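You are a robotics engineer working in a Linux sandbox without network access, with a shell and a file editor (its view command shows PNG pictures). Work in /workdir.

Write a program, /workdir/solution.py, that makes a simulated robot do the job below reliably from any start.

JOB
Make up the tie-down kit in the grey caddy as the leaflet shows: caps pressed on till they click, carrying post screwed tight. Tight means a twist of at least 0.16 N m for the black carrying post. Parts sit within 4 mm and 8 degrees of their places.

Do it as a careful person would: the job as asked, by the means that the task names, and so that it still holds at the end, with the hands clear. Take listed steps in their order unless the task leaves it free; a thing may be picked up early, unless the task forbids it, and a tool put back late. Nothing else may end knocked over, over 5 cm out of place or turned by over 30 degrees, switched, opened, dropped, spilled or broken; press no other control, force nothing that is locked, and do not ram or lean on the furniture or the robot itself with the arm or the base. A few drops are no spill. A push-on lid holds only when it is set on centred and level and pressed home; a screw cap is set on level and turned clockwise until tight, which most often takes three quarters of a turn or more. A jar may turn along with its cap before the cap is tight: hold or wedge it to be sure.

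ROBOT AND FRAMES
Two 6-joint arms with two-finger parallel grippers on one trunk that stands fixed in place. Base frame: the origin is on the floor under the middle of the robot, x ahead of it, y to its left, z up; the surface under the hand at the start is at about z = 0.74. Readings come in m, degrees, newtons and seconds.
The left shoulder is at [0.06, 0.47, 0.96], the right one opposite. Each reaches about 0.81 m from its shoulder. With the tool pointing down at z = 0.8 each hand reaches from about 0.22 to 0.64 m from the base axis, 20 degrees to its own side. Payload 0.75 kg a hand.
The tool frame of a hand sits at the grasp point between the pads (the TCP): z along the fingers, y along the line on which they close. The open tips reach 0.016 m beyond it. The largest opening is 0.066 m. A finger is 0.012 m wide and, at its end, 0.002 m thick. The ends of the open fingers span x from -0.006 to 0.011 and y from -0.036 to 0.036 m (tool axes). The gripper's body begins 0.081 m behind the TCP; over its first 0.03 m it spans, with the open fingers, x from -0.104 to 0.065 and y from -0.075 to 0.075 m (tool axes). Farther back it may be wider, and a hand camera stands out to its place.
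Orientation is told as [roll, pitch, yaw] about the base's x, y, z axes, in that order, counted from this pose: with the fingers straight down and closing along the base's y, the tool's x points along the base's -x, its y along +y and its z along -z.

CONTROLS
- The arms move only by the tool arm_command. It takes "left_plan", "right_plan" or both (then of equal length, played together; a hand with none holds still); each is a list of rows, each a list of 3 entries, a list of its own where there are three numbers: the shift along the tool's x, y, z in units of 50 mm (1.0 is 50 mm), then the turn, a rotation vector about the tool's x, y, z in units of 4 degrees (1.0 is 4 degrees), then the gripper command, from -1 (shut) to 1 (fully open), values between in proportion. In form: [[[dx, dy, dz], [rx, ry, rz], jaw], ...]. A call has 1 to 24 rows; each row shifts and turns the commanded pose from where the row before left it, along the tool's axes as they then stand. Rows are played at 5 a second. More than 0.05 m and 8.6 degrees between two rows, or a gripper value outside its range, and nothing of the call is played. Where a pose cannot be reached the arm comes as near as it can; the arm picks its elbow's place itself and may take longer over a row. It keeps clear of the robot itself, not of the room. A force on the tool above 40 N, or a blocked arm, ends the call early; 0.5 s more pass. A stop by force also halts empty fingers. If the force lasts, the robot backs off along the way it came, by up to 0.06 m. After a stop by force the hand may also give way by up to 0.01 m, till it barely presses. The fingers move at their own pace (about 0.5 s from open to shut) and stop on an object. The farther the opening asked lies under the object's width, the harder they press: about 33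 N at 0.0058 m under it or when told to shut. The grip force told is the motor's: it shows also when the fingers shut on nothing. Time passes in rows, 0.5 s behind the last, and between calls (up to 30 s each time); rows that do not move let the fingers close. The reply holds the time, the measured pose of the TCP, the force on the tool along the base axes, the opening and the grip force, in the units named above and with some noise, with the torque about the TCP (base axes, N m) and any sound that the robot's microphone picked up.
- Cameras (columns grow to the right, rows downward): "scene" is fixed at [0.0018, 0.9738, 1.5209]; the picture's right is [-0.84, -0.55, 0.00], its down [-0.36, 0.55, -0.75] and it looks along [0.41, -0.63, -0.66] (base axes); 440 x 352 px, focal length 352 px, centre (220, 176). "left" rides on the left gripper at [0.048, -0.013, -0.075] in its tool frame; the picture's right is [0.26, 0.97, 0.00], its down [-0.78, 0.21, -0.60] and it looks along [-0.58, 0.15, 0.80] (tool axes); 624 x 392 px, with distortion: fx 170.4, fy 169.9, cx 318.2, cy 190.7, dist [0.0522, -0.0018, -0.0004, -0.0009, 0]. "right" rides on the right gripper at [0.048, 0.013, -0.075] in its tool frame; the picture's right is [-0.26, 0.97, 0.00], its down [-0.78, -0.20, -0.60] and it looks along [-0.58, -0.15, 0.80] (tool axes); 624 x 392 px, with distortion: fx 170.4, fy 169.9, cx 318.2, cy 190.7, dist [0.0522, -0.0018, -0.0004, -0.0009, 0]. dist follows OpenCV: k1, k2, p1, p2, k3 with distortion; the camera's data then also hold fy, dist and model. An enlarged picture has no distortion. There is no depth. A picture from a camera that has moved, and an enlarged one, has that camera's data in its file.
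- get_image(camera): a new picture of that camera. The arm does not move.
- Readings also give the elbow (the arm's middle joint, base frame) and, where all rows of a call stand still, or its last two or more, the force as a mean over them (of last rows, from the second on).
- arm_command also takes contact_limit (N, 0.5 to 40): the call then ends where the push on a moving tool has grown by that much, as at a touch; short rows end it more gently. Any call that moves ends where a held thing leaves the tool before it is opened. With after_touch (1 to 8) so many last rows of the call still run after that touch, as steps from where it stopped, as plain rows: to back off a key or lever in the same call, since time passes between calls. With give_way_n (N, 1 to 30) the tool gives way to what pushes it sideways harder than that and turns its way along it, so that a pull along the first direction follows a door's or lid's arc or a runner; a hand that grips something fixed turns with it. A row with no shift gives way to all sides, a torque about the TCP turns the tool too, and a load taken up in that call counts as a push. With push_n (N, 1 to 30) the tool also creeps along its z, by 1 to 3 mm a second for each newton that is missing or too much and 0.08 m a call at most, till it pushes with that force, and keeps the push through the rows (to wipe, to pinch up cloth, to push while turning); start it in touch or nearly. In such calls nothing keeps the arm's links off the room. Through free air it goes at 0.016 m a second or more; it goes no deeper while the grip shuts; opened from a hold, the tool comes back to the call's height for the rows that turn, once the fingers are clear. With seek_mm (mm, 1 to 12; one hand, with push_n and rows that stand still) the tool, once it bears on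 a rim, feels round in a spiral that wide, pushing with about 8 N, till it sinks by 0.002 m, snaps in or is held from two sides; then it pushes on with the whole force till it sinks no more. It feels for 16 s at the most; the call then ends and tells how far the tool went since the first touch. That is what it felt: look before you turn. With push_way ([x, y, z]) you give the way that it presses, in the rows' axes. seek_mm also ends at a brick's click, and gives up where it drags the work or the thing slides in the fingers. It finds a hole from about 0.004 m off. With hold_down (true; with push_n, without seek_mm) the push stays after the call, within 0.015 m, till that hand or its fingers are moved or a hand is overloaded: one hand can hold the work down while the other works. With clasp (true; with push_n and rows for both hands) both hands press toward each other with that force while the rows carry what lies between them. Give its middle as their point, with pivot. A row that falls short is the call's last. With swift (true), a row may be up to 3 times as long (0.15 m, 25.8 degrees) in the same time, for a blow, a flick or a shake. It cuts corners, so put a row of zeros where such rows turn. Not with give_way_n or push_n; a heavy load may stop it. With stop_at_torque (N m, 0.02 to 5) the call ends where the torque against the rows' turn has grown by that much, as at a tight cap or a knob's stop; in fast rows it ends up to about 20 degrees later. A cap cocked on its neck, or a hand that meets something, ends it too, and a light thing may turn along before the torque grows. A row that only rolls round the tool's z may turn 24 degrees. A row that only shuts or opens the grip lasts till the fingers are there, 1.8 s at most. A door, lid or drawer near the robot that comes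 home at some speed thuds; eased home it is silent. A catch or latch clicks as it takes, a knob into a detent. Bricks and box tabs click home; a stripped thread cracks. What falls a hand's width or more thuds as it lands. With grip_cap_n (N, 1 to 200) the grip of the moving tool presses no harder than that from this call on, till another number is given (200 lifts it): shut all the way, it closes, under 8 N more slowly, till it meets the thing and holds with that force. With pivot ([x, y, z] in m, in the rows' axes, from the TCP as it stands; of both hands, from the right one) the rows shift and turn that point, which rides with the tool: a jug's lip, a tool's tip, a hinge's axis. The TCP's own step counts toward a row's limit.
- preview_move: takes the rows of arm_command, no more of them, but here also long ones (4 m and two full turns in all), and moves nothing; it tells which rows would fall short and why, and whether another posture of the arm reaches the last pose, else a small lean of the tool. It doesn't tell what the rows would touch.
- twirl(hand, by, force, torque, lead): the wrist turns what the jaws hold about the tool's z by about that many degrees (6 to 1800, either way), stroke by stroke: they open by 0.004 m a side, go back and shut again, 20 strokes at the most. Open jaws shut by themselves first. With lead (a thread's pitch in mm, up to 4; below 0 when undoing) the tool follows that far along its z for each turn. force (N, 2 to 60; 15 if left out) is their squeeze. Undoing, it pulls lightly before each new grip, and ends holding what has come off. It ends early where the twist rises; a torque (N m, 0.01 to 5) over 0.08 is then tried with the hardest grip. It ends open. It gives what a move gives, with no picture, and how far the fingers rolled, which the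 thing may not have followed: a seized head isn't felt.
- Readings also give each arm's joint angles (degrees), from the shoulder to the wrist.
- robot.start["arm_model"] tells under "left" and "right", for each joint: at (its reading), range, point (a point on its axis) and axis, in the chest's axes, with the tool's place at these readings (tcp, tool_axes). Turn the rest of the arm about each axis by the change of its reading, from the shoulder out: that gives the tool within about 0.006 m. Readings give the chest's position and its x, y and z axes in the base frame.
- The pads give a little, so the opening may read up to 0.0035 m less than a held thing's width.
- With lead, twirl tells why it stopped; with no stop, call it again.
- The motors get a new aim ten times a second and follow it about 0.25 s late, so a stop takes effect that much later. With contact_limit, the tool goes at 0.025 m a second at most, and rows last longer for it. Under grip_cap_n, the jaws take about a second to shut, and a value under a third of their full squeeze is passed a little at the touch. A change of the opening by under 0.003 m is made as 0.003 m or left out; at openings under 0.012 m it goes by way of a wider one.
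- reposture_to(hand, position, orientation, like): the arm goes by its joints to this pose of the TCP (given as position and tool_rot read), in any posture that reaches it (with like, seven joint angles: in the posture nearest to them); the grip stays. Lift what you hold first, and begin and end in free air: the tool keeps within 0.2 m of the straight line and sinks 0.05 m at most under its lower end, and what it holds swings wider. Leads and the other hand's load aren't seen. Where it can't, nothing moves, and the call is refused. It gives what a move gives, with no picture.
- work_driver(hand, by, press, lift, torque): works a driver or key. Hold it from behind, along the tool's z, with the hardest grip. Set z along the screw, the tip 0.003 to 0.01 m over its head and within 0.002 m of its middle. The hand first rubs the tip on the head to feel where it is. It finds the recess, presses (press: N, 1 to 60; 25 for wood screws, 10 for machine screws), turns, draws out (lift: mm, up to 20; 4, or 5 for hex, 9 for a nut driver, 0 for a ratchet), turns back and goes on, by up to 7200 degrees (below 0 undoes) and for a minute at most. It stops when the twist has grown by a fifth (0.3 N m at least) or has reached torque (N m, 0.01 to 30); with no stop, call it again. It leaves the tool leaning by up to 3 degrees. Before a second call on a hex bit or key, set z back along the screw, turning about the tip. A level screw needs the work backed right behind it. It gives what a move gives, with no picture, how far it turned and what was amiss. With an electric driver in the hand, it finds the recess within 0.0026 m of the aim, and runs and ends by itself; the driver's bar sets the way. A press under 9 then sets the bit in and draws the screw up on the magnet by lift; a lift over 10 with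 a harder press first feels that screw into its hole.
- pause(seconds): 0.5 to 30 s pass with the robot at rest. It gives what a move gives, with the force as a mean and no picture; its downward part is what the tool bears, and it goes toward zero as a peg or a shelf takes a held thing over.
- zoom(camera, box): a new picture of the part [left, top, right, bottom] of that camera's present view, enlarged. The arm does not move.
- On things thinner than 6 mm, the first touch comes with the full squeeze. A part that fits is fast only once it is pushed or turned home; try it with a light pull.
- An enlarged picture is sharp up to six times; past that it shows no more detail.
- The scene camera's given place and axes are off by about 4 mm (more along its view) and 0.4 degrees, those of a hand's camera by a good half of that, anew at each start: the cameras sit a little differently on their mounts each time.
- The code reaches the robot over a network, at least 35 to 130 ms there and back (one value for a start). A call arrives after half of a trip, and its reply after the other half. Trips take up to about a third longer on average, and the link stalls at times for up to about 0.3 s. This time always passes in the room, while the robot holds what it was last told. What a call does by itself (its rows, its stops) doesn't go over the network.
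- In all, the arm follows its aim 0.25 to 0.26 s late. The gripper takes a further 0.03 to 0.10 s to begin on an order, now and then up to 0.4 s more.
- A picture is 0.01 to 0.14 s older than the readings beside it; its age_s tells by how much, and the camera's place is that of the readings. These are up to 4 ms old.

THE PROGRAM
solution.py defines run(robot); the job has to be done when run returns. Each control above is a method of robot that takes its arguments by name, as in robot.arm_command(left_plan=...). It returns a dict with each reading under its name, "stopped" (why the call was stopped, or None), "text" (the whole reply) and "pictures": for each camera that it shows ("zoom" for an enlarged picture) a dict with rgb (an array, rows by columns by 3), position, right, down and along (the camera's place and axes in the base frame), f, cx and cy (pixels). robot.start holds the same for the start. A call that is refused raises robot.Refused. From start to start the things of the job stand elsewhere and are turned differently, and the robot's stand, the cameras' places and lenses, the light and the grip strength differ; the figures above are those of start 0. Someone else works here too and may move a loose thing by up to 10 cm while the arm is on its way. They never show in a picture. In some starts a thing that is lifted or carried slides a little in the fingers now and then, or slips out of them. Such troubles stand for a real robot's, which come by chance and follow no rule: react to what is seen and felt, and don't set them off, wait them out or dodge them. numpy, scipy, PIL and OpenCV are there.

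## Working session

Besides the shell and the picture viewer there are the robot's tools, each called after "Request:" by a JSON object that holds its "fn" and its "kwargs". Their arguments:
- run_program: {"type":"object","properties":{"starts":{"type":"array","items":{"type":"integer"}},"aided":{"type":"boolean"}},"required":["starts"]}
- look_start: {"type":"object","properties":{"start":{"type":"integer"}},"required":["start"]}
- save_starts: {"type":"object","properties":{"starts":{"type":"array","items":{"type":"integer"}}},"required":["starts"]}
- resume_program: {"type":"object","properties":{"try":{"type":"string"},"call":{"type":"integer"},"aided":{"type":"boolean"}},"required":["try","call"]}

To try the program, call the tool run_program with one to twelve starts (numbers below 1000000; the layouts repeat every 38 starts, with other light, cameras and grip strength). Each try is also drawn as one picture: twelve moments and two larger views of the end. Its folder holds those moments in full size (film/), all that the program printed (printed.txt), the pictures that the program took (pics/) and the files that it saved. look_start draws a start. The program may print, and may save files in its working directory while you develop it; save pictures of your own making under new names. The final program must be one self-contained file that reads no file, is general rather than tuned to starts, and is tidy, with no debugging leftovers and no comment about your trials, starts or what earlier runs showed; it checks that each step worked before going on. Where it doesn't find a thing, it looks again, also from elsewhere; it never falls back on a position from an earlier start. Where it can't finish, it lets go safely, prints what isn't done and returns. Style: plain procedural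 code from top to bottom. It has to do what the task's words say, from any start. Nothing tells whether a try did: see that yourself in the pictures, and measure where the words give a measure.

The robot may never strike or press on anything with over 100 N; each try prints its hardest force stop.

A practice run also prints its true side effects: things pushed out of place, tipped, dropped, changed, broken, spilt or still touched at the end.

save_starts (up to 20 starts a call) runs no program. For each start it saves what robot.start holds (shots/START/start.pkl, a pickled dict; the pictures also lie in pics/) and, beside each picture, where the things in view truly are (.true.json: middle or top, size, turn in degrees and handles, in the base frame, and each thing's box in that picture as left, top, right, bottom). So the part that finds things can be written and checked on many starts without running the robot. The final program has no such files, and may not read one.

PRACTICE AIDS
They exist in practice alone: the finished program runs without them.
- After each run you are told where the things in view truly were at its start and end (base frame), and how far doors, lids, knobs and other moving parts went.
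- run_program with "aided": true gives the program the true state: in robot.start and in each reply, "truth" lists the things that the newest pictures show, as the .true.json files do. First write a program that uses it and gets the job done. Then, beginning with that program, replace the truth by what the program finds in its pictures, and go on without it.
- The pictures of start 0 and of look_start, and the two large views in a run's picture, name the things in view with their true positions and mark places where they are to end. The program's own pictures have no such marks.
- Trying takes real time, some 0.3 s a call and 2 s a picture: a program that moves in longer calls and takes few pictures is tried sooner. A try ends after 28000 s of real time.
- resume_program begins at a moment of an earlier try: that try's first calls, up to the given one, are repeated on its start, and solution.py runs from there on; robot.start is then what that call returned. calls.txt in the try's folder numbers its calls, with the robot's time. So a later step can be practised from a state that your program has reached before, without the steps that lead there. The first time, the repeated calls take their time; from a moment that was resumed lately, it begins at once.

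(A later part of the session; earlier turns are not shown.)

```bash
cd /workdir && sed -n 200,500p src/50_see.py
```

```text
    pose = flat(x, y, TABLE, yaw)
    views = sorted(pics, key=lambda pic: -share_in_view(pic, pose))[:4]
    sightings = [(pic, *sight_caddy(pic, pose, True)) for pic in views if share_in_view(pic, pose) > 0.35]
    if not seated and sum(right_way_round(pic, T) for pic, T, _, _ in sightings) < 0:
        yaw += np.pi
        sightings = [(pic, *sight_caddy(pic, flat(x, y, TABLE, yaw), True)) for pic, _, _, _ in sightings]
    good = [sighting for sighting in sightings if sighting[2] > 0.45]
    if good:
        cell["state"][30:] = x, y, yaw
        doubt_caddy(40, 10)
    return any([learn(pic, T, info) for pic, T, _, info in good])


# ---------------------------------------------------------------- loose parts

def centre(kind, pose):
    return apply(pose, MIDDLES[kind])


def grounded(kind, pose):
    """A pose shifted so that the part's middle is over the origin and its lowest point at z = 0."""
    return shift(*-centre(kind, pose)[:2], -apply(pose, POINTS[kind])[:, 2].min()) @ pose


@cache
def lying(kind):
    """The poses in which a part may stand ready on a floor."""
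    return [grounded(kind, spin(2, yaw * DEG) @ rest) for rest in RESTS[kind]
            for yaw in range(0, 180 if kind == "buckle" else 360, 360 if kind in ROUND + ("post",) and rest[2, 2] > 0.9 else 10)]


@cache
def tumbled(kind):
    """Poses turned every way, about 15 degrees apart; guards and coils are the same upside down."""
    return [grounded(kind, spin(2, yaw * DEG) @ spin(0, lean * DEG) @ spin(2, 2 * np.pi * way / ways))
            for lean in range(0, 91 if kind in ("guard", "blue", "yellow") else 181, 15) for yaw in range(0, 360, 15)
            for ways in [1 if kind in ROUND + ("post",) else round(23 * np.sin(lean * DEG)) + 1] for way in range(ways)]


def lean_of(kind, poses):
    """The angle by which a part is tipped from the way it should lie."""
    lean = np.arccos(np.clip(poses[..., 2, 2], -1, 1))
    if kind == "post":
        return np.minimum(lean, np.abs(lean - np.pi / 2))
    return np.minimum(lean, np.pi - lean) if kind in ("guard", "blue", "yellow") else lean


def set_aside_known(pic, stray=None):
    """Marks what the fingers and the caddy hide as no evidence. The kind of a stray may lie in the caddy or on its like."""
    things = in_caddy(caddy_pose())
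    if stray:
        things = [(kind, pose) for kind, pose in things if alike(kind, stray)]
    pic.update(clear=hidden(pic, things + [("caddy", caddy_pose())] * (not stray)) == 0, shared=0.4 * bool(stray))


def alike(kind, other):
    return kind == other or kind in PLAIN and other in PLAIN


def match(pic, place, kind, poses, reach=20):
    """Lays a part's outline, for each of these poses on the table under a place, best on the colours near that place.

    Returns the scores, and for each pose the line of sight on which the place would then lie.
    """
    C = camera(pic)
    ahead = (place - C[:3, 3]) / norm(place - C[:3, 3])
    V = C @ nudge(np.r_[0, 0, 0, Rotation.align_vectors([C[:3, :3].T @ ahead], [[0, 0, 1]])[0].as_rotvec()])
    narrow = {"f": norm(place - C[:3, 3]) / (1.5 * MM), "cx": 45, "cy": 45}
    points = apply(V, rays(narrow, np.indices((90 + 2 * reach,) * 2)[::-1].transpose(1, 2, 0) - reach))
    kind = "lever" if kind == "buckle" and over_caddy(place, 0.02) else kind
    own = lifted(pic, colours(pic)[kind] * np.maximum(pic["clear"], pic["shared"]), points)
    beside = lifted(pic, colours(pic)[kind] & pic["clear"], points)
    if kind in PLAIN and not over_caddy(place, 0.02):
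        beside = lifted(pic, ~colours(pic)["mat"] & pic["clear"], points)
    if kind == "buckle":
        own = own - 0.4 * lifted(pic, colours(pic)["black"] & pic["clear"], points)
    scores, sights = [], []
    for pose in poses:
        body = paint(narrow, np.zeros((90, 90), np.uint8), SOLIDS[kind], inv(V) @ shift(*place[:2], TABLE) @ pose)
        rim = grown(body, 4) - grown(body, 1)
        fits = (cv2.matchTemplate(own, body / np.float32(body.sum() + 1e-6), cv2.TM_CCORR)
                - cv2.matchTemplate(beside, rim / np.float32(rim.sum() + 1e-6), cv2.TM_CCORR))
        scores.append(fits.max())
        sights.append(np.unravel_index(fits.argmax(), fits.shape)[::-1])
    return np.array(scores), rays(narrow, np.array(sights) - reach + 44.5) @ V[:3, :3].T


def recognise(pic, place, kinds, poses=None, reach=20):
    """The best score, kind and pose for what lies near a place of the table."""
    lens, found = camera(pic)[:3, 3], []
    for kind in kinds:
        scores, sights = match(pic, place, kind, poses or lying(kind), reach)
        best = scores.argmax()
        x, y, _ = lens + sights[best] * (place[2] - lens[2]) / sights[best, 2]
        found.append((scores[best], kind, shift(x, y, TABLE) @ (poses or lying(kind))[best]))
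    return max(found, key=lambda result: result[0])


def recheck(pic, part, reach):
    """Matches a part again as it lies; returns the score and the pose."""
    place = centre(part["kind"], part["pose"])
    return recognise(pic, place, [part["kind"]], [shift(*-place[:2], -TABLE) @ part["pose"]], reach)[::2]


def grain(pic, place):
    """The size of a pixel at a place."""
    sight = place - camera(pic)[:3, 3]
    depth = max(sight @ camera(pic)[:3, 2], 0.01)
    return depth / pic["f"] * np.sqrt(depth / norm(sight))


def patches(pic, kind, known):
    """The places on the table of patches in a kind's colour that the known parts don't explain."""
    rest = colours(pic)[kind] & pic["clear"] & (hidden(pic, [(part["kind"], part["pose"]) for part in known]) == 0)
    rest = cv2.morphologyEx(rest.astype(np.uint8), cv2.MORPH_OPEN, np.ones((2, 2), np.uint8))
    found = [(stats[4], on_table(pic, middle, 0.012)) for stats, middle in zip(*cv2.connectedComponentsWithStats(rest)[2:])]
    return [place for area, place in found[1:]
            if 2e-4 < area * grain(pic, place) ** 2 < 8e-3 and grain(pic, place) < 0.003 and map_value("table", place)]


def gap_between(part, other):
    return norm(centre(part["kind"], part["pose"]) - centre(other["kind"], other["pose"]))


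def parts_in(pic):
    """The loose parts that a picture seems to show on the table."""
    found = []
    for kinds in (["hook"], ["blue"], ["yellow"], ["cap"], PLAIN, PLAIN):
        for place in patches(pic, kinds[0], found):
            score, kind, pose = recognise(pic, place, kinds)
            part = {"kind": kind, "pose": pose, "score": score, "stray": False}
            if score > 0.5 and all(gap_between(part, other) > 0.02 for other in found):
                found.append(part)
    return found


def misses(kind, place):
    """The poses near a place in which a part of this kind was reached for in vain."""
    return [part["pose"] for part in cell["misses"] if part["kind"] == kind and norm(centre(kind, part["pose"]) - place) < 0.03]


def support(part, pics):
    """How well the pictures that show a part's place agree with it, the nearer ones first."""
    place, weights, scores = centre(part["kind"], part["pose"]), [0.02], [part["score"]]
    for pic in pics:
        shown = lifted(pic, pic["clear"], apply(part["pose"], POINTS[part["kind"]])[None]).mean()
        if shown > 0.85 and grain(pic, place) < 0.003:
            weights.append((0.3 / norm(place - camera(pic)[:3, 3])) ** 4)
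            scores.append(recheck(pic, part, 7)[0])
    return np.average(scores, weights=weights) * 0.8 ** len(misses(part["kind"], place))


def overlap(part, other):
    """Whether two parts of much the same colour can't both be where they seem to be."""
    if not alike(part["kind"], other["kind"]):
        return False
    hulls = [cv2.convexHull(apply(p["pose"], POINTS[p["kind"]])[:, :2].astype(np.float32) / MM) for p in (part, other)]
    shared = cv2.intersectConvexConvex(*hulls)[0] / min(map(cv2.contourArea, hulls))
    return shared > 0.3 or gap_between(part, other) < 0.04


def missing(kind):
    """How many parts of a kind are neither in the caddy, nor in a hand, nor known to lie somewhere."""
    known = [part["kind"] for part in loose] + [arms[hand]["load"]["kind"] for hand in HANDS if arms[hand]["load"]]
    return sum(wanted == kind for wanted, _ in SEATS[len(seated):]) - known.count(kind)


def forget(part):
    loose[:] = [other for other in loose if other is not part]


def note_parts(pics):
    """Renews the list of loose parts with what these pictures show; it holds no more of a kind than the kit needs."""
    for pic in pics:
        set_aside_known(pic)
    candidates = [part for pic in pics for part in parts_in(pic)] + loose
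    for part in candidates:
        part["score"] = support(part, pics)
    loose.clear()
    for part in sorted(candidates, key=lambda part: -part["score"]):
        if part["score"] > 0.35 and missing(part["kind"]) > 0 and not any(overlap(part, other) for other in loose):
            loose.append(part)


def tumbled_at(pics, place, kind, before):
    """The score and the pose of a part that lies any way up near a place; before is its pose when last seen."""
    poses = np.array(tumbled(kind))
    axes, propped = poses[:, :3, 2], over_caddy(place, 0.035) or any(apart(shift(*place), part["pose"]) < 0.06 for part in loose)
    prior = 0.02 * axes @ before[:3, 2] - 3 * placed(poses, MIDDLES[kind][None])[:, 0, 2]
    prior -= prior.max() + 0.12 * (np.abs(np.abs(axes[:, 2]) - 0.5) < 0.49) * (not propped)
    prior -= 0.06 * sum(np.abs(axes @ pose[:3, 2]) > 0.9 for pose in misses(kind, place))
    likely = np.argsort(-match(pics[0], place, kind, poses)[0] - prior)[:250]
    scores, sights = map(np.array, zip(*[match(pic, place, kind, poses[likely]) for pic in pics]))
    best = (scores.mean(0) + prior[likely]).argmax()
    across = [np.eye(3) - np.outer(sight, sight) / (sight @ sight) for sight in sights[:, best]]
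    lenses = [camera(pic)[:3, 3] for pic in pics]
    meet = np.linalg.solve(sum(across) + 0.001 * np.eye(3), sum(map(np.dot, across, lenses)) + 0.001 * place)
    floor = FLOOR * MM * over_caddy(meet, -0.005)
    height = meet[2] - place[2] if meet[2] - place[2] > floor + 6 * MM else floor
    scatter = max(norm(A @ (meet - lens)) for A, lens in zip(across, lenses))
    return scores[:, best].mean() - 10 * scatter, shift(*meet[:2], TABLE + height) @ poses[likely[best]]


def find_stray(pics, kind, before):
    """Searches for a part that may have fallen, also in the caddy, and adds it to the loose parts."""
    found, tried = [], []
    for pic in pics:
        set_aside_known(pic, kind)
    places = [place for pic in pics for place in patches(pic, "lever" if kind == "buckle" else kind, loose)]
    for place in sorted(places, key=lambda place: norm(place - before[:3, 3])):
        views = [pic for pic in pics if lifted(pic, hidden(pic) == 0, place + ring(0, 0, 0, 15)[None]).mean() > 0.8]
        if len(tried) < 5 and len(views) > 1 and all(norm(place - other) > 0.03 for other in tried):
            tried.append(place)
            score, pose = tumbled_at(sorted(views, key=lambda pic: grain(pic, place))[:3], place, kind, before)
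            ready = np.sin(lean_of(kind, pose)) < 0.3 and not over_caddy(centre(kind, pose), 0.012)
            part = {"kind": kind, "pose": laid_flat(kind, pose) if ready else pose, "score": score, "stray": not ready}
            if score > 0.45 and all(gap_between(part, other) > 0.02 for other in loose if alike(kind, other["kind"])):
                found.append(part)
    if found and missing(kind) > 0:
        loose.append(max(found, key=lambda part: part["score"]))


def lever_first(pic, T):
    """Whether a buckle fitted at T lies the other way round: its slot's end differs in colour from the lever."""
    ends = []
    for y in (0, 15, -15):
        points = np.array([[(x, y + along, 12) for x in range(-8, 9, 2)] for along in range(-4, 5)]) * MM
        r, g, b = np.log(sample(pic["smooth"], pixels(pic, apply(T, points))).reshape(-1, 3).T + 8)
        ends.append(np.stack([3 * (r - g), 3 * (b - g), g], 1))
    lever = np.median(ends[0], 0)
    return norm(ends[1] - lever, axis=1).mean() < norm(ends[2] - lever, axis=1).mean()


def laid_flat(kind, pose):
    """The nearest pose in which the part rests on the table."""
    rest = max(RESTS[kind], key=lambda rest: rest[2, :3] @ pose[2, :3])
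    turn = (pose @ inv(rest))[:2, :2]
    level = flat(0, 0, TABLE, np.arctan2(turn[1, 0] - turn[0, 1], turn[0, 0] + turn[1, 1])) @ rest
    return shift(*(centre(kind, pose) - centre(kind, level))[:2], 0) @ level


def shows_underside(pic, kind, T):
    """Whether a cap fitted at T shows its hole, or a buckle a bright plate instead of its dark lever."""
    spots = {"cap": (ring(0, 0, 14.5, 2, 8), ring(0, 0, 14.5, 9, 16)),
             "buckle": (ring(0, -3, 12.5, 6, 12), np.vstack([rect(0, 0, 13.7, 15.1, y) for y in (3, 9, 15)]))}[kind]
    inner, outer = (np.median(sample(pic["smooth"], pixels(pic, apply(T, points))[None]).sum(-1)) for points in spots)
    return (inner < 0.72 * outer) == (kind == "cap")


def inspect(hand, part):
    """A loose part's pose as this hand finds it in a close picture; None if it isn't where it was."""
    pic = look(hand, centre(part["kind"], part["pose"]), 1.9)
    set_aside_known(pic, part["stray"] and part["kind"])
    if part["stray"]:
        score, part["pose"] = recheck(pic, part, 10)
        return part["pose"] if score > 0.35 else None
    kind = "guard top" if part["kind"] == "guard" else part["kind"]
    poses = lying(part["kind"]) + [grounded(kind, pose @ FLIPS[kind]) for pose in lying("hook") if kind == "hook"]
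    place = centre(kind, part["pose"])
    score, _, pose = recognise(pic, place, [kind], poses)
    if score > 0.2 and norm(centre(kind, pose) - place) > 0.02:
        place = centre(kind, pose)
        score, _, pose = recognise(pic, place, [kind], poses)
    if score < 0.35 or kind in PLAIN and score < recognise(pic, place, PLAIN)[0] - 0.08:
        return None
    view, cover = inv(camera(pic)), hidden(pic)
    sigma = np.r_[5 * MM, 5 * MM, 1.5 * MM, 0.5 * DEG, 0.5 * DEG, 8 * DEG]
    fits = []
    for start in pose @ spin(2, np.array([0, 15, 30] if kind == "post" else [0]) * DEG):
        level = inv(start) @ shift(*centre(kind, start))
        fits.append(fit(pic, kind, view @ start, cover, sigma, (10, 7, 4, 2.5, 2), level))
    T, found, _ = max(fits, key=lambda result: result[1])
    if kind == "buckle" and lever_first(pic, T):
        T, found, _ = fit(pic, kind, T @ spin(2, np.pi), cover, sigma, (6, 4, 2.5, 2), level)
    if kind in ("buckle", "cap") and score > 0.55 and shows_underside(pic, kind, T):
        T, found = T @ FLIPS[kind], max(found, score)
    pose = camera(pic) @ T
    stray = pose[2, 2] < -0.5
    part.update(pose=pose if stray else laid_flat(kind, pose), score=max(score, found), stray=stray)
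    above = (centre(kind, pose) - centre(kind, part["pose"]))[2]
    return raised(part["pose"], above) if found > (0.5 if kind == "cap" else 0.25) and score + found > 0.9 else None


def map_value(name, points):
    index = np.clip(np.round((points[..., :2] - ORIGIN) / GRID).astype(int), 0, np.array(PLACES.shape[:2]) - 1)
    return cell[name][index[..., 0], index[..., 1]]


def map_table(pics):
    """The table is the hull of the bare mat; what stands on it, or beyond it, is in the hands' way."""
    bare = cv2.morphologyEx((mat_votes(pics)[1] > 0.8).astype(np.uint8), cv2.MORPH_OPEN, np.ones((3, 3), np.uint8))
    _, labels, stats, _ = cv2.connectedComponentsWithStats(bare)
    cell["bare"] = (stats[labels, 4] > 300) & (labels > 0)
    hull = cv2.convexHull(cv2.findNonZero(cell["bare"].astype(np.uint8)))
    cell["table"] = cv2.fillConvexPoly(np.zeros_like(bare), hull, 1)
```

```bash
cd /workdir && cat src/60_plan.py src/70_do.py
```

```text
# ---------------------------------------------------------------- room for the hands, and the choice of grasps

PINCH = np.array([3, 0, 12]) * MM
TIP = np.array([[-4, 0, 16], [10, 0, 16]]) * MM
TILTS = (0, 10, 20, 28, 35, 42, 49, 56)
STEEP = TILTS[3:]
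BLOCKED = 100.0


def grasps(x, y, z, toe, yaws, width, cost=0.0, tilts=TILTS, final=True):
    """Ways to pinch a point of a part, with the fingertips no lower than toe; the tool leans about the closing line.

    A grasp that isn't final only serves to bring the part to a better place on the table.
    """
    found = []
    for yaw in yaws:
        for tilt in sorted({sign * tilt for tilt in tilts for sign in (-1, 1)}):
            G = flat(x * MM, y * MM, z * MM, yaw * DEG) @ spin(1, tilt * DEG) @ DOWN @ shift(*-PINCH)
            G = raised(G, max(0, toe * MM - apply(G, TIP)[:, 2].min()))
            found.append({"pose": G, "width": width * MM, "cost": cost, "final": final, "play": (2.5 if width < 10 else 4.5) * MM})
    return found


GRASPS = {
    "buckle": (grasps(0, 11, 7, 2.5, (90, -90), 34) + grasps(0, -5, 7, 2.5, (90, -90), 34, 1.0)
               + grasps(12, 0, 6, 2, (0, 180), 46, 2.0) + grasps(-12, 0, 6, 2, (0, 180), 46, 2.0)
               + grasps(0, 0, 7, 2.5, (65, 115, -65, -115), 38, 8.0, STEEP, False)),
    "hook": (grasps(-5, -4.2, 4, 0.7, (-28, 152), 8) + grasps(-11, -1, 4, 0.7, (-28, 152), 8, 0.1)
             + grasps(25.5, 0, 4, 0.7, (0, 180, 18, 198), 44, 1.2) + grasps(-34, 0, 4, 0.7, (15, 195, 45, 225), 28, 1.8)
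             + [grasp for a in (-20, 10, 35) for grasp in grasps(25.5 + 18 * np.cos(a * DEG), 18 * np.sin(a * DEG), 4, 0.7,
                                                                 (a + 90, a - 90), 8.5, 3.0, STEEP, False)]),
    "blue": grasps(0, 0, 11, 5, (0,), 54),
    "yellow": grasps(0, 0, 11, 5, (0,), 54),
    "cap": grasps(0, 0, 7, 2.5, (0,), 30),
    "guard": (grasps(-4, 19, 33, 26, (180,), 4) + grasps(19, -4, 33, 26, (-90,), 4)
              + grasps(-4, 19, 33, 26, (0,), 4, 1.2) + grasps(19, -4, 33, 26, (90,), 4, 1.2)
              + grasps(-4, 19, 33, 26, (155, 205, 25, -25), 6, 8.0, STEEP, False)
              + grasps(19, -4, 33, 26, (-65, -115, 65, 115), 6, 8.0, STEEP, False)),
    "post": (grasps(-3, 0, 87, 0, (0,), 39.5, 0.0, (0,))
             + grasps(0, 0, 90, 0, (0,), 39.5, 0.0, (20, 30, 38, 45, 52, 60, 75, 90, 105, 120, 135), False)),
    "caddy": [grasp for side in (-1, 1) for along in np.linspace(-1, 1, 9)
              for grasp in grasps(105 * along, 98 * side, 18, 11, (0, 180), 4, 0.0, TILTS[:5])
              + grasps(158 * side, 48 * along, 18, 11, (90, -90), 4, 0.0, TILTS[:5])],
}
TURNS = {kind: spin(2, np.arange(0, 360, 15 if kind in ROUND + ("post",) else 360) * DEG) for kind in GRASPS}


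def wide_gap(width):
    return np.minimum(OPEN, width + 13 * MM)


def easy_gap(width):
    return np.maximum(width + 5 * MM, 14 * MM)


def hand_outline():
    """Points on the underside of a shut hand, in the tool frame, and which way each moves as the fingers open."""
    fingers = [(x, side * y, 16 - back, side)
               for back in (0, 4, 8, 13, 19, 26, 34, 43, 58, 84) for side in (-1, 1)
               for x in np.linspace(max(-22, -4 - 0.31 * back), min(27, 10 + 0.25 * back), 4)
               for y in (min(0.09 * back, 5), min(27, 2 + 0.43 * back))]
    body = [(x, y, z, 0) for x0, x1, half, z in ((-22, 22, 75, -81), (35, 65, 28, -74), (-104, -40, 36, -100), (-104, -104, 36, -150))
            for x in np.linspace(x0, x1, 5) for y in np.linspace(-half, half, half // 6)]
    points = np.unique(np.array(fingers + body), axis=0)
    return points[:, :3] * MM, points[:, 3:] * [0, 0.5, 0]


HAND_POINTS, OPENING = hand_outline()


def draw_heights(skip=None):
    """Maps, to the millimetre, how high the known things stand, and how deep each place lies in unknown ground."""
    caddy = caddy_pose()
    pieces = [(apply(pose, solid), 1) for kind, pose in [("caddy", caddy)] + in_caddy(caddy) for solid in SOLIDS[kind]]
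    pieces += [(apply(part["pose"], POINTS[part["kind"]]), 7) for part in loose if part is not skip]
    heights = np.zeros((1000, 2000), np.float32)
    for points, margin in sorted(pieces, key=lambda piece: piece[0][:, 2].max()):
        hull = cv2.convexHull(np.round((points[:, :2] - ORIGIN) / MM)[:, ::-1].astype(np.int32))
        cv2.fillConvexPoly(heights, hull, points[:, 2].max() - TABLE)
        cv2.polylines(heights, [hull], True, points[:, 2].max() - TABLE, margin)
    heights[:180] = 0.115
    cell["heights"] = heights
    cell["near"] = cv2.dilate(heights, cv2.getStructuringElement(cv2.MORPH_ELLIPSE, (9, 9)))
    cell["unknown"] = cv2.distanceTransform((~cell["bare"]).astype(np.uint8), cv2.DIST_L2, 3) * GRID
    unseen = np.kron(cell["unknown"] > 0.01, np.ones((4, 4), np.float32))
    cell["around"] = cv2.dilate(np.maximum(heights, 0.05 * unseen), np.ones((37, 37), np.uint8))


def height_at(name, points):
    index = np.clip(np.round((points[..., :2] - ORIGIN) / MM).astype(int), 0, [999, 1999])
    return cell[name][index[..., 0], index[..., 1]]


def overhang(X):
    """A cost for reaching over ground that was never seen bare; the robot's own side of the table is known."""
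    depth = map_value("unknown", X) * (X[..., 0] > 0.24)
    slack = np.clip((X[..., 2] - TABLE - 0.07) * 0.3, 0, None) + 0.005
    return (np.clip(depth - slack, 0, None).max(-1) / 0.02) ** 1.5


def costs(hand, poses, gap):
    """How awkward it is to have the tool in each of these poses, with the fingers so far apart."""
    ok = (np.abs(poses[..., 2, 1]) < 0.12) & (poses[..., 2, 2] < -0.25)
    q = joints_for(hand, poses[ok])
    room = np.minimum(leeway(q), leeway(joints_for(hand, raised(poses[ok], 0.04))))
    ok[ok] = room > 0
    q, room = q[room > 0], room[room > 0]
    X = placed(poses[ok], HAND_POINTS + OPENING * np.broadcast_to(gap, ok.shape)[ok][:, None, None])
    body = HAND_POINTS[:, 2] < -0.05
    over = X[..., 2] - TABLE - body * 0.006
    result = np.full(ok.shape, BLOCKED)
    result[ok] = (BLOCKED * (over < height_at("heights", X) - 0.0005).any(-1)
                  + np.minimum((over < height_at("near", X) - 0.003).sum(-1) * 0.2, 1.5)
                  + 0.5 * (over < height_at("around", X) + 0.005)[:, body].any(-1)
                  + overhang(X) + (np.arccos(np.clip(-poses[ok][:, 2, 2], -1, 1)) / (35 * DEG)) ** 2
                  + np.clip(1 - room / (20 * DEG), 0, 1) ** 2 * 1.5 + 0.05 * q[:, 5] ** 2)
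    return result


def lookout(tools):
    """Where a hand looks from before it grasps."""
    return raised(tools @ shift(0, 0, -0.03), 0.018)


def poised(hand, tools):
    """Whether the hand stands about at the lookout of each of these grasps."""
    D = inv(tool(hand)) @ lookout(tools)
    return (norm(D[..., :3, 3], axis=-1) < 0.025) & (np.trace(D, axis1=-2, axis2=-1) > 2 + 2 * np.cos(25 * DEG))


def grasp_costs(kind, poses, gap, detour=0.0):
    """The costs by pose of the part, hand, grasp and turn of a round part; detour is that of a hand that isn't poised."""
    held, width, cost = (np.array([[grasp[key]] for grasp in GRASPS[kind]]) for key in ("pose", "width", "cost"))
    tools = np.array(poses)[:, None, None] @ TURNS[kind] @ held
    return np.stack([costs(hand, tools, gap(width)) + cost / 2 + detour * ~poised(hand, tools) for hand in HANDS], 1)


def free_spots():
    """Bare places of the table, well spread, where a part may be set down in between."""
    taken = ~cell["bare"] | (cell["near"][::4, ::4] > 0)
    room = cv2.distanceTransform((~taken).astype(np.uint8), cv2.DIST_L2, 5) * GRID
    worth = np.minimum(room, 0.085) * (room > 0.052) * (PLACES[..., 0] < 0.62) - 0.03 * np.abs(PLACES[..., 1])
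    spots = []
    while len(spots) < 16 and worth.max() > 0:
        spots.append(PLACES.reshape(-1, 2)[worth.argmax()])
        worth[norm(PLACES - spots[-1], axis=2) < 0.05 + 0.25 * abs(spots[-1][1])] = 0
    return spots


def best_stop(kind, holds, near):
    """Lays a part on the bare table as upright as may be. Each way to hold it is a cost, a hand and a grasp.

    Returns the best way with its whole cost, and the part's pose on the table.
    """
    tilts = np.arange(-72, 73, 3) * DEG
    tools = spin(1, tilts) @ DOWN
    lowest, ways = placed(tools, HAND_POINTS)[..., 2].min(1), []
    for cost, hand, grasp in holds:
        poses = tools @ inv(grasp["pose"])
        lean = lean_of(kind, poses) / DEG
        guess = cost + np.where(lean < TIPPING[kind], lean / 8, 14 + lean / 10)
        for n in np.flatnonzero(placed(poses, POINTS[kind])[..., 2].min(1) < lowest + 2 * MM):
            ways.append((guess[n] + (tilts[n] / (35 * DEG)) ** 2, guess[n], hand, grasp, poses[n]))
    turns = np.array([flat(x, y, TABLE, yaw) for x, y in free_spots() for yaw in np.arange(0, 360, 30) * DEG])
    best = (BLOCKED, HANDS[0], None, None)
    for _, cost, hand, grasp, pose in sorted(ways, key=lambda way: way[0])[:60 * bool(len(turns))]:
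        stops = turns @ grounded(kind, pose)
        total = cost + costs(hand, raised(stops @ grasp["pose"], 2 * MM), easy_gap(grasp["width"]))
        total += 3 * norm(stops[:, :2, 3] - near[:2], axis=1)
        if total.min() < best[0]:
            best = (total.min(), hand, grasp, stops[total.argmin()])
    return best


def plan_rescue(part, detour):
    """As plan, for a part that lies tipped, in the caddy or far off: it is pinched across any line that is about level."""
    kind, pose = part["kind"], part["pose"]
    slides = np.array([(0, 0, 0)] + [(-10, 0, -5), (10, 0, -5)] * (kind == "guard")) * MM
    lines = [(apply(turn @ grasp["pose"], PINCH + slide), (turn @ grasp["pose"])[:3, 1], grasp["width"], grasp["cost"] + slide.any())
             for grasp in GRASPS[kind] if grasp["pose"][2, 2] < -0.999 for turn in TURNS[kind][:12] for slide in slides]
    if kind != "post":
        lines += [(point * [1, 1, 0] + MIDDLES[kind] * [0, 0, 1], np.eye(3)[2], 2 * MIDDLES[kind][2], 2.0) for point, *_ in lines[:1]]
    floor, found = FLOOR * over_caddy(centre(kind, pose), -0.005), []
    for point, way, width, cost in lines:
        x, y, z = apply(raised(pose, -TABLE), point) / MM
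        way = pose[:3, :3] @ way
        for skew in (0, -15, 15, -30, 30) * int(abs(way[2]) < 0.55):
            yaw = np.arctan2(way[1], way[0]) / DEG + skew
            found += grasps(x, y, z - 1, floor + 0.7, (yaw - 90, yaw + 90), width / MM + 3 + 10 * abs(way[2]) + abs(skew) / 10,
                            cost + 6 * abs(way[2]) + abs(skew) / 4, TILTS + (63,))
    tools = raised(np.array([grasp["pose"] for grasp in found]).reshape(-1, 4, 4), TABLE)
    gaps = wide_gap(np.array([grasp["width"] for grasp in found]))
    holds = [(cost + grasp["cost"], hand, dict(grasp, pose=inv(pose) @ T, play=0.03)) for hand in HANDS
             for cost, grasp, T in zip(costs(hand, tools, gaps) + detour * ~poised(hand, tools), found, tools) if cost < BLOCKED]
    return best_stop(kind, sorted(holds, key=lambda hold: hold[0])[:300], pose[:3, 3])


def plan(part, seat, detour=0.0):
    """The next leg of a part's way to its seat: the cost of the whole way, the hand, the tool's pose on the part
    and the part's pose on the table at the end of this leg (None where it goes straight to its seat)."""
    kind = part["kind"]
    draw_heights(skip=part)
    if part["stray"]:
        return plan_rescue(part, detour)
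    take = grasp_costs(kind, [part["pose"]], wide_gap, detour)[0]
    finish = grasp_costs(kind, [caddy_pose() @ seat], easy_gap)[0].min(-1)
    finish[:, [not grasp["final"] for grasp in GRASPS[kind]]] = BLOCKED
    onward, stop = finish, None
    if (take.min(-1) + finish).min() > 3:
        yaws = np.arange(0, 360, 360 if kind in ROUND else 20) * DEG
        stops = [flat(x, y, TABLE, yaw) @ rest for x, y in free_spots() for rest in RESTS[kind]
                 for yaw in (yaws[:1] if kind == "post" and rest[2, 2] > 0.9 else yaws)]
        if stops:
            there = grasp_costs(kind, stops, wide_gap).min(-1)
            via = np.full_like(finish, BLOCKED)
            for _ in range(2):
                ways = there + (there + np.minimum(finish, via)).min((1, 2), keepdims=True) + 2.5
                via = ways.min(0)
            if (take.min(-1) + via).min() < (take.min(-1) + finish).min():
                onward, stop = via, ways.argmin(0)
    total = take + onward[..., None]
    if total.min() >= BLOCKED:
        return plan_rescue(part, detour)
    h, g, t = np.unravel_index(total.argmin(), total.shape)
    grasp = dict(GRASPS[kind][g], pose=TURNS[kind][t] @ GRASPS[kind][g]["pose"])
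    return total.min(), HANDS[h], grasp, None if stop is None else stops[stop[h, g]]

# ---------------------------------------------------------------- getting about and looking round

VIEWS = {"left": ((-20, 0.3, -15, 0), (10, 0.3, -15, 0), (10, 0.3, -15, 45), (10, 0.3, 0, 30), (0, 0.4, 10, 0),
                  (0, 0.55, 20, 0), (-15, 0.55, 20, 0), (-60, 0.55, 20, -90), (-45, 0.4, 10, 0)),
         "right": ((-20, 0.3, -15, 0), (-30, 0.3, -15, -45), (-45, 0.3, -15, -45), (-60, 0.5, 15, 45),
                   (-50, 0.55, 20, 0), (-40, 0.5, 15, 45), (-35, 0.5, 15, 0))}


def posture(hand, outward, radius, tilt, turn=0, z=1.0):
    """A pose of the tool in its arm's plane; the angles are in degrees."""
    x, y, _ = shoulder(hand)
    return (flat(x, y, z, outward * SIDE[hand] * DEG) @ shift(radius, 0, 0)
            @ spin(1, -tilt * DEG) @ DOWN @ spin(2, turn * DEG))


def swing(hand, goal, gap=None):
    """Goes by the joints to a pose high above the table, from another one."""
    arms[hand]["parked"] = False
    follow(hand, sweep(hand, arms[hand]["q"], joints_for(hand, goal)), gap)


def routes(hand, start, goal):
    """Ways between two poses of the tool: by the joints, or turning about one axis either way round; also bent aside."""
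    t = np.linspace(0, 1, 41)[:, None]
    a, b = (within_limits(joints_for(hand, T)) for T in (start, goal))
    ways = [true_tool(hand, a + (b - a) * t)]
    turn = Rotation.from_matrix(goal[:3, :3] @ start[:3, :3].T).as_rotvec()
    for whole in (turn, turn * (1 - 2 * np.pi / (norm(turn) + 1e-9))):
        ways.append(start + (goal - start) * t[..., None])
        ways[-1][:, :3, :3] = Rotation.from_rotvec(whole * t).as_matrix() @ start[:3, :3]
    for aside in np.vstack([np.zeros(3), ring(0, 0, 0, 70, 8), ring(0, 0, 0, 140, 8)]):
        for way in ways:
            poses = way.copy()
            poses[:, :3, 3] += aside * np.sin(np.pi * t)
            yield poses


def travel(hand, goal, gap=None):
    """Takes the hand to a pose, over all that stands in the way. A load is carried slowly, level and low."""
    arm, start = arms[hand], tool(hand)
    load, points = arm["load"], HAND_POINTS + OPENING * max(arm["gap"], gap or 0)
    if load:
        points = np.vstack([points, apply(load["held"], POINTS[load["kind"]][::len(POINTS[load["kind"]]) // 40 + 1])])
    margin, step, slope = (0.014, 0.022, 1.0) if load else (0.03, 0.035, 0.6)
    best = (np.inf,)
    for poses in routes(hand, start, goal):
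        X = placed(poses, points)
        lift = (TABLE + height_at("around", X) + margin - X[..., 2]).max(1)
        needed = poses[:, 2, 3] + (lift if load else np.maximum(lift, 0))
        needed[[0, -1]] = np.maximum(needed, poses[:, 2, 3])[[0, -1]]
        way = np.cumsum(np.r_[0, norm(np.diff(X[..., :2], axis=0), axis=2).mean(1)])
        poses[:, 2, 3] = (needed - slope * np.clip(np.abs(way - way[:, None]) - 0.01, 0, None)).max(1)
        wanted = joints_for(hand, poses)
        q = within_limits(wanted)
        X = placed(true_tool(hand, q), points)
        rows = np.maximum(norm(np.diff(poses[:, :3, 3], axis=0), axis=1) / step, np.abs(np.diff(q, axis=0)).max(1) / (7.5 * DEG))
        risk = 1 + 8 * overhang(X)
        if load:
            carried = poses @ load["held"]
            risk += ((X[..., 2].min(1) - TABLE) / 0.03 + 1.5 * over_caddy(carried[:, :3, 3], 0.02)
                     + lean_of(load["kind"], carried) / (20 * DEG))
        cost = (rows @ risk[1:] + 500 * (X[..., 2] - TABLE < height_at("around", X) + margin / 2).any(1).sum()
                + 300 * np.abs(q - wanted).max() + 1000 * (rows.max() > 4))
        if cost < best[0]:
            best = cost, poses, q, np.cumsum(np.r_[0, rows + 1e-6])
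    _, poses, q, run = best
    across = list(np.stack([np.interp(eased(run[-1]) * run[-1], run, angles) for angles in q.T], 1))
    up, down = (line(hand, A, B, step) if norm(A - B) > 2 * MM else [] for A, B in ((start, poses[0]), (poses[-1], goal)))
    arm["parked"] = False
    follow(hand, up + across + down, gap)
    resync(hand, arm["aim"])


def park(hand):
    if not arms[hand]["parked"]:
        (travel if "heights" in cell else swing)(hand, posture(hand, -5, 0.25, 0, 0, 1.03))
        arms[hand]["parked"] = True


def clear_way_for(hand):
    park(HANDS[1 - HANDS.index(hand)])


def look_round(hand):
    """Wide pictures from high above this hand's half of the table."""
    clear_way_for(hand)
    pics = []
    for view in VIEWS[hand]:
        (travel if "heights" in cell else swing)(hand, posture(hand, *view), OPEN)
        stay(hand)
        pics.append(look(hand))
        if "mat" not in arms[hand]:
            arms[hand]["tips"].append(look(hand, tool(hand)[:3, 3], 2.2))
    if "mat" not in arms[hand]:
        arms[hand]["mat"] = mat_colour(pics)
        calibrate_fingers(arms[hand]["tips"])
    return pics


def learn_from(pic):
    """Learns from a picture that should show the caddy; returns whether it shows that the caddy isn't there."""
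    if share_in_view(pic, caddy_pose()) < 0.3:
        return False
    T, found, info = sight_caddy(pic, caddy_pose(), True)
    return not (found > 0.45 and learn(pic, T, info))


def calibrate(hand):
    """Looks at the caddy from postures like those of the work, to learn how far off this arm's readings are."""
    clear_way_for(hand)
    for aside, short, tilt, turn, z in ((0, 0.1, 0, 0, 0.9), (8, 0.04, 10, 70, 0.88), (-8, 0.04, 10, -70, 0.88),
                                        (0, 0.12, 30, 0, 0.88), (0, 0.16, 15, 0, 0.87)):
        middle = caddy_pose()[:3, 3]
        x, y = middle[:2] - shoulder(hand)[:2]
        outward = (np.arctan2(y, x) / DEG - aside) * SIDE[hand]
        radius = min(np.hypot(x, y) - short, 0.55 + 0.0033 * tilt)
        goal = posture(hand, outward, radius, tilt, turn, z)
        if costs(hand, goal[None], OPEN)[0] < 5:
            travel(hand, goal)
            stay(hand)
            if learn_from(look(hand, middle, 1.3)) and learn_from(look(hand)):
                find_caddy(hand)


def survey():
    """Finds the caddy, the loose parts and the bare table."""
    pics = look_round("right") + look_round("left")
    if not locate_caddy(pics):
        raise Trouble("the caddy wasn't found")
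    for pic in pics:
        learn_from(pic)
    for hand in HANDS:
        if not arms[hand].get("calibrated"):
            map_table(pics)
            draw_heights()
            calibrate(hand)
            arms[hand]["calibrated"] = True
    map_table(pics)
    loose.clear()
    note_parts(pics)
    for kind, pose in [("caddy", caddy_pose())] + [(part["kind"], part["pose"]) for part in loose]:
        clear_ground(kind, pose)
    return pics


def clear_ground(kind, pose):
    """Ground that a known thing covers or hides isn't unknown."""
    hull = cv2.convexHull(np.round((apply(pose, POINTS[kind])[:, :2] - ORIGIN) / GRID)[:, ::-1].astype(np.int32))
    cell["bare"] |= (grown(cv2.fillConvexPoly(np.zeros_like(cell["table"]), hull, 1), 5) & cell["table"]) > 0


def look_near(hand, place, count=3):
    """Wide pictures from above a place of the table: the clearest view first, and then from well apart."""
    clear_way_for(hand)
    arm = arms[hand]
    x, y = place[:2] - shoulder(hand)[:2]
    far = np.hypot(x, y)
    views = np.array([posture(hand, (np.arctan2(y, x) + aside / far) / DEG * SIDE[hand], np.clip(far - short, 0.22, 0.56),
                              np.clip((far - 0.45) * 100, 0, 25), turn, 0.92)
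                      for short in (0.12, 0.04, -0.03, -0.09) for aside in (-0.07, 0, 0.07) for turn in (-45, 0, 45)])
    worth = -np.minimum(costs(hand, views, OPEN), 20) - 3 * norm(views[:, :2, 3] - place[:2], axis=1)
    round_about = place + np.vstack([ring(0, 0, 0, r) for r in (10, 30, 60, 100)])[None]
    for n, q in enumerate(joints_for(hand, views)):
        view = dict(arm["lens"], hand=hand, q=q, gap=arm["gap"] if arm["load"] else OPEN, load=arm["load"])
        worth[n] += 8 * lifted(view, hidden(view) == 0, round_about).mean()
    pics = []
    for _ in range(count):
        view = views[worth.argmax()]
        travel(hand, view, None if arm["load"] else OPEN)
        stay(hand)
        pics.append(look(hand))
        worth -= 30 * np.clip(0.12 - norm(views[:, :2, 3] - view[:2, 3], axis=1), 0, None)
    return pics


def find_caddy(hand):
    """Finds the caddy again after it has been moved."""
    before = caddy_pose()
    if not locate_caddy(look_near(hand, before[:3, 3])):
        raise Trouble("the caddy wasn't found")
    clear_ground("caddy", caddy_pose())
    draw_heights()
```

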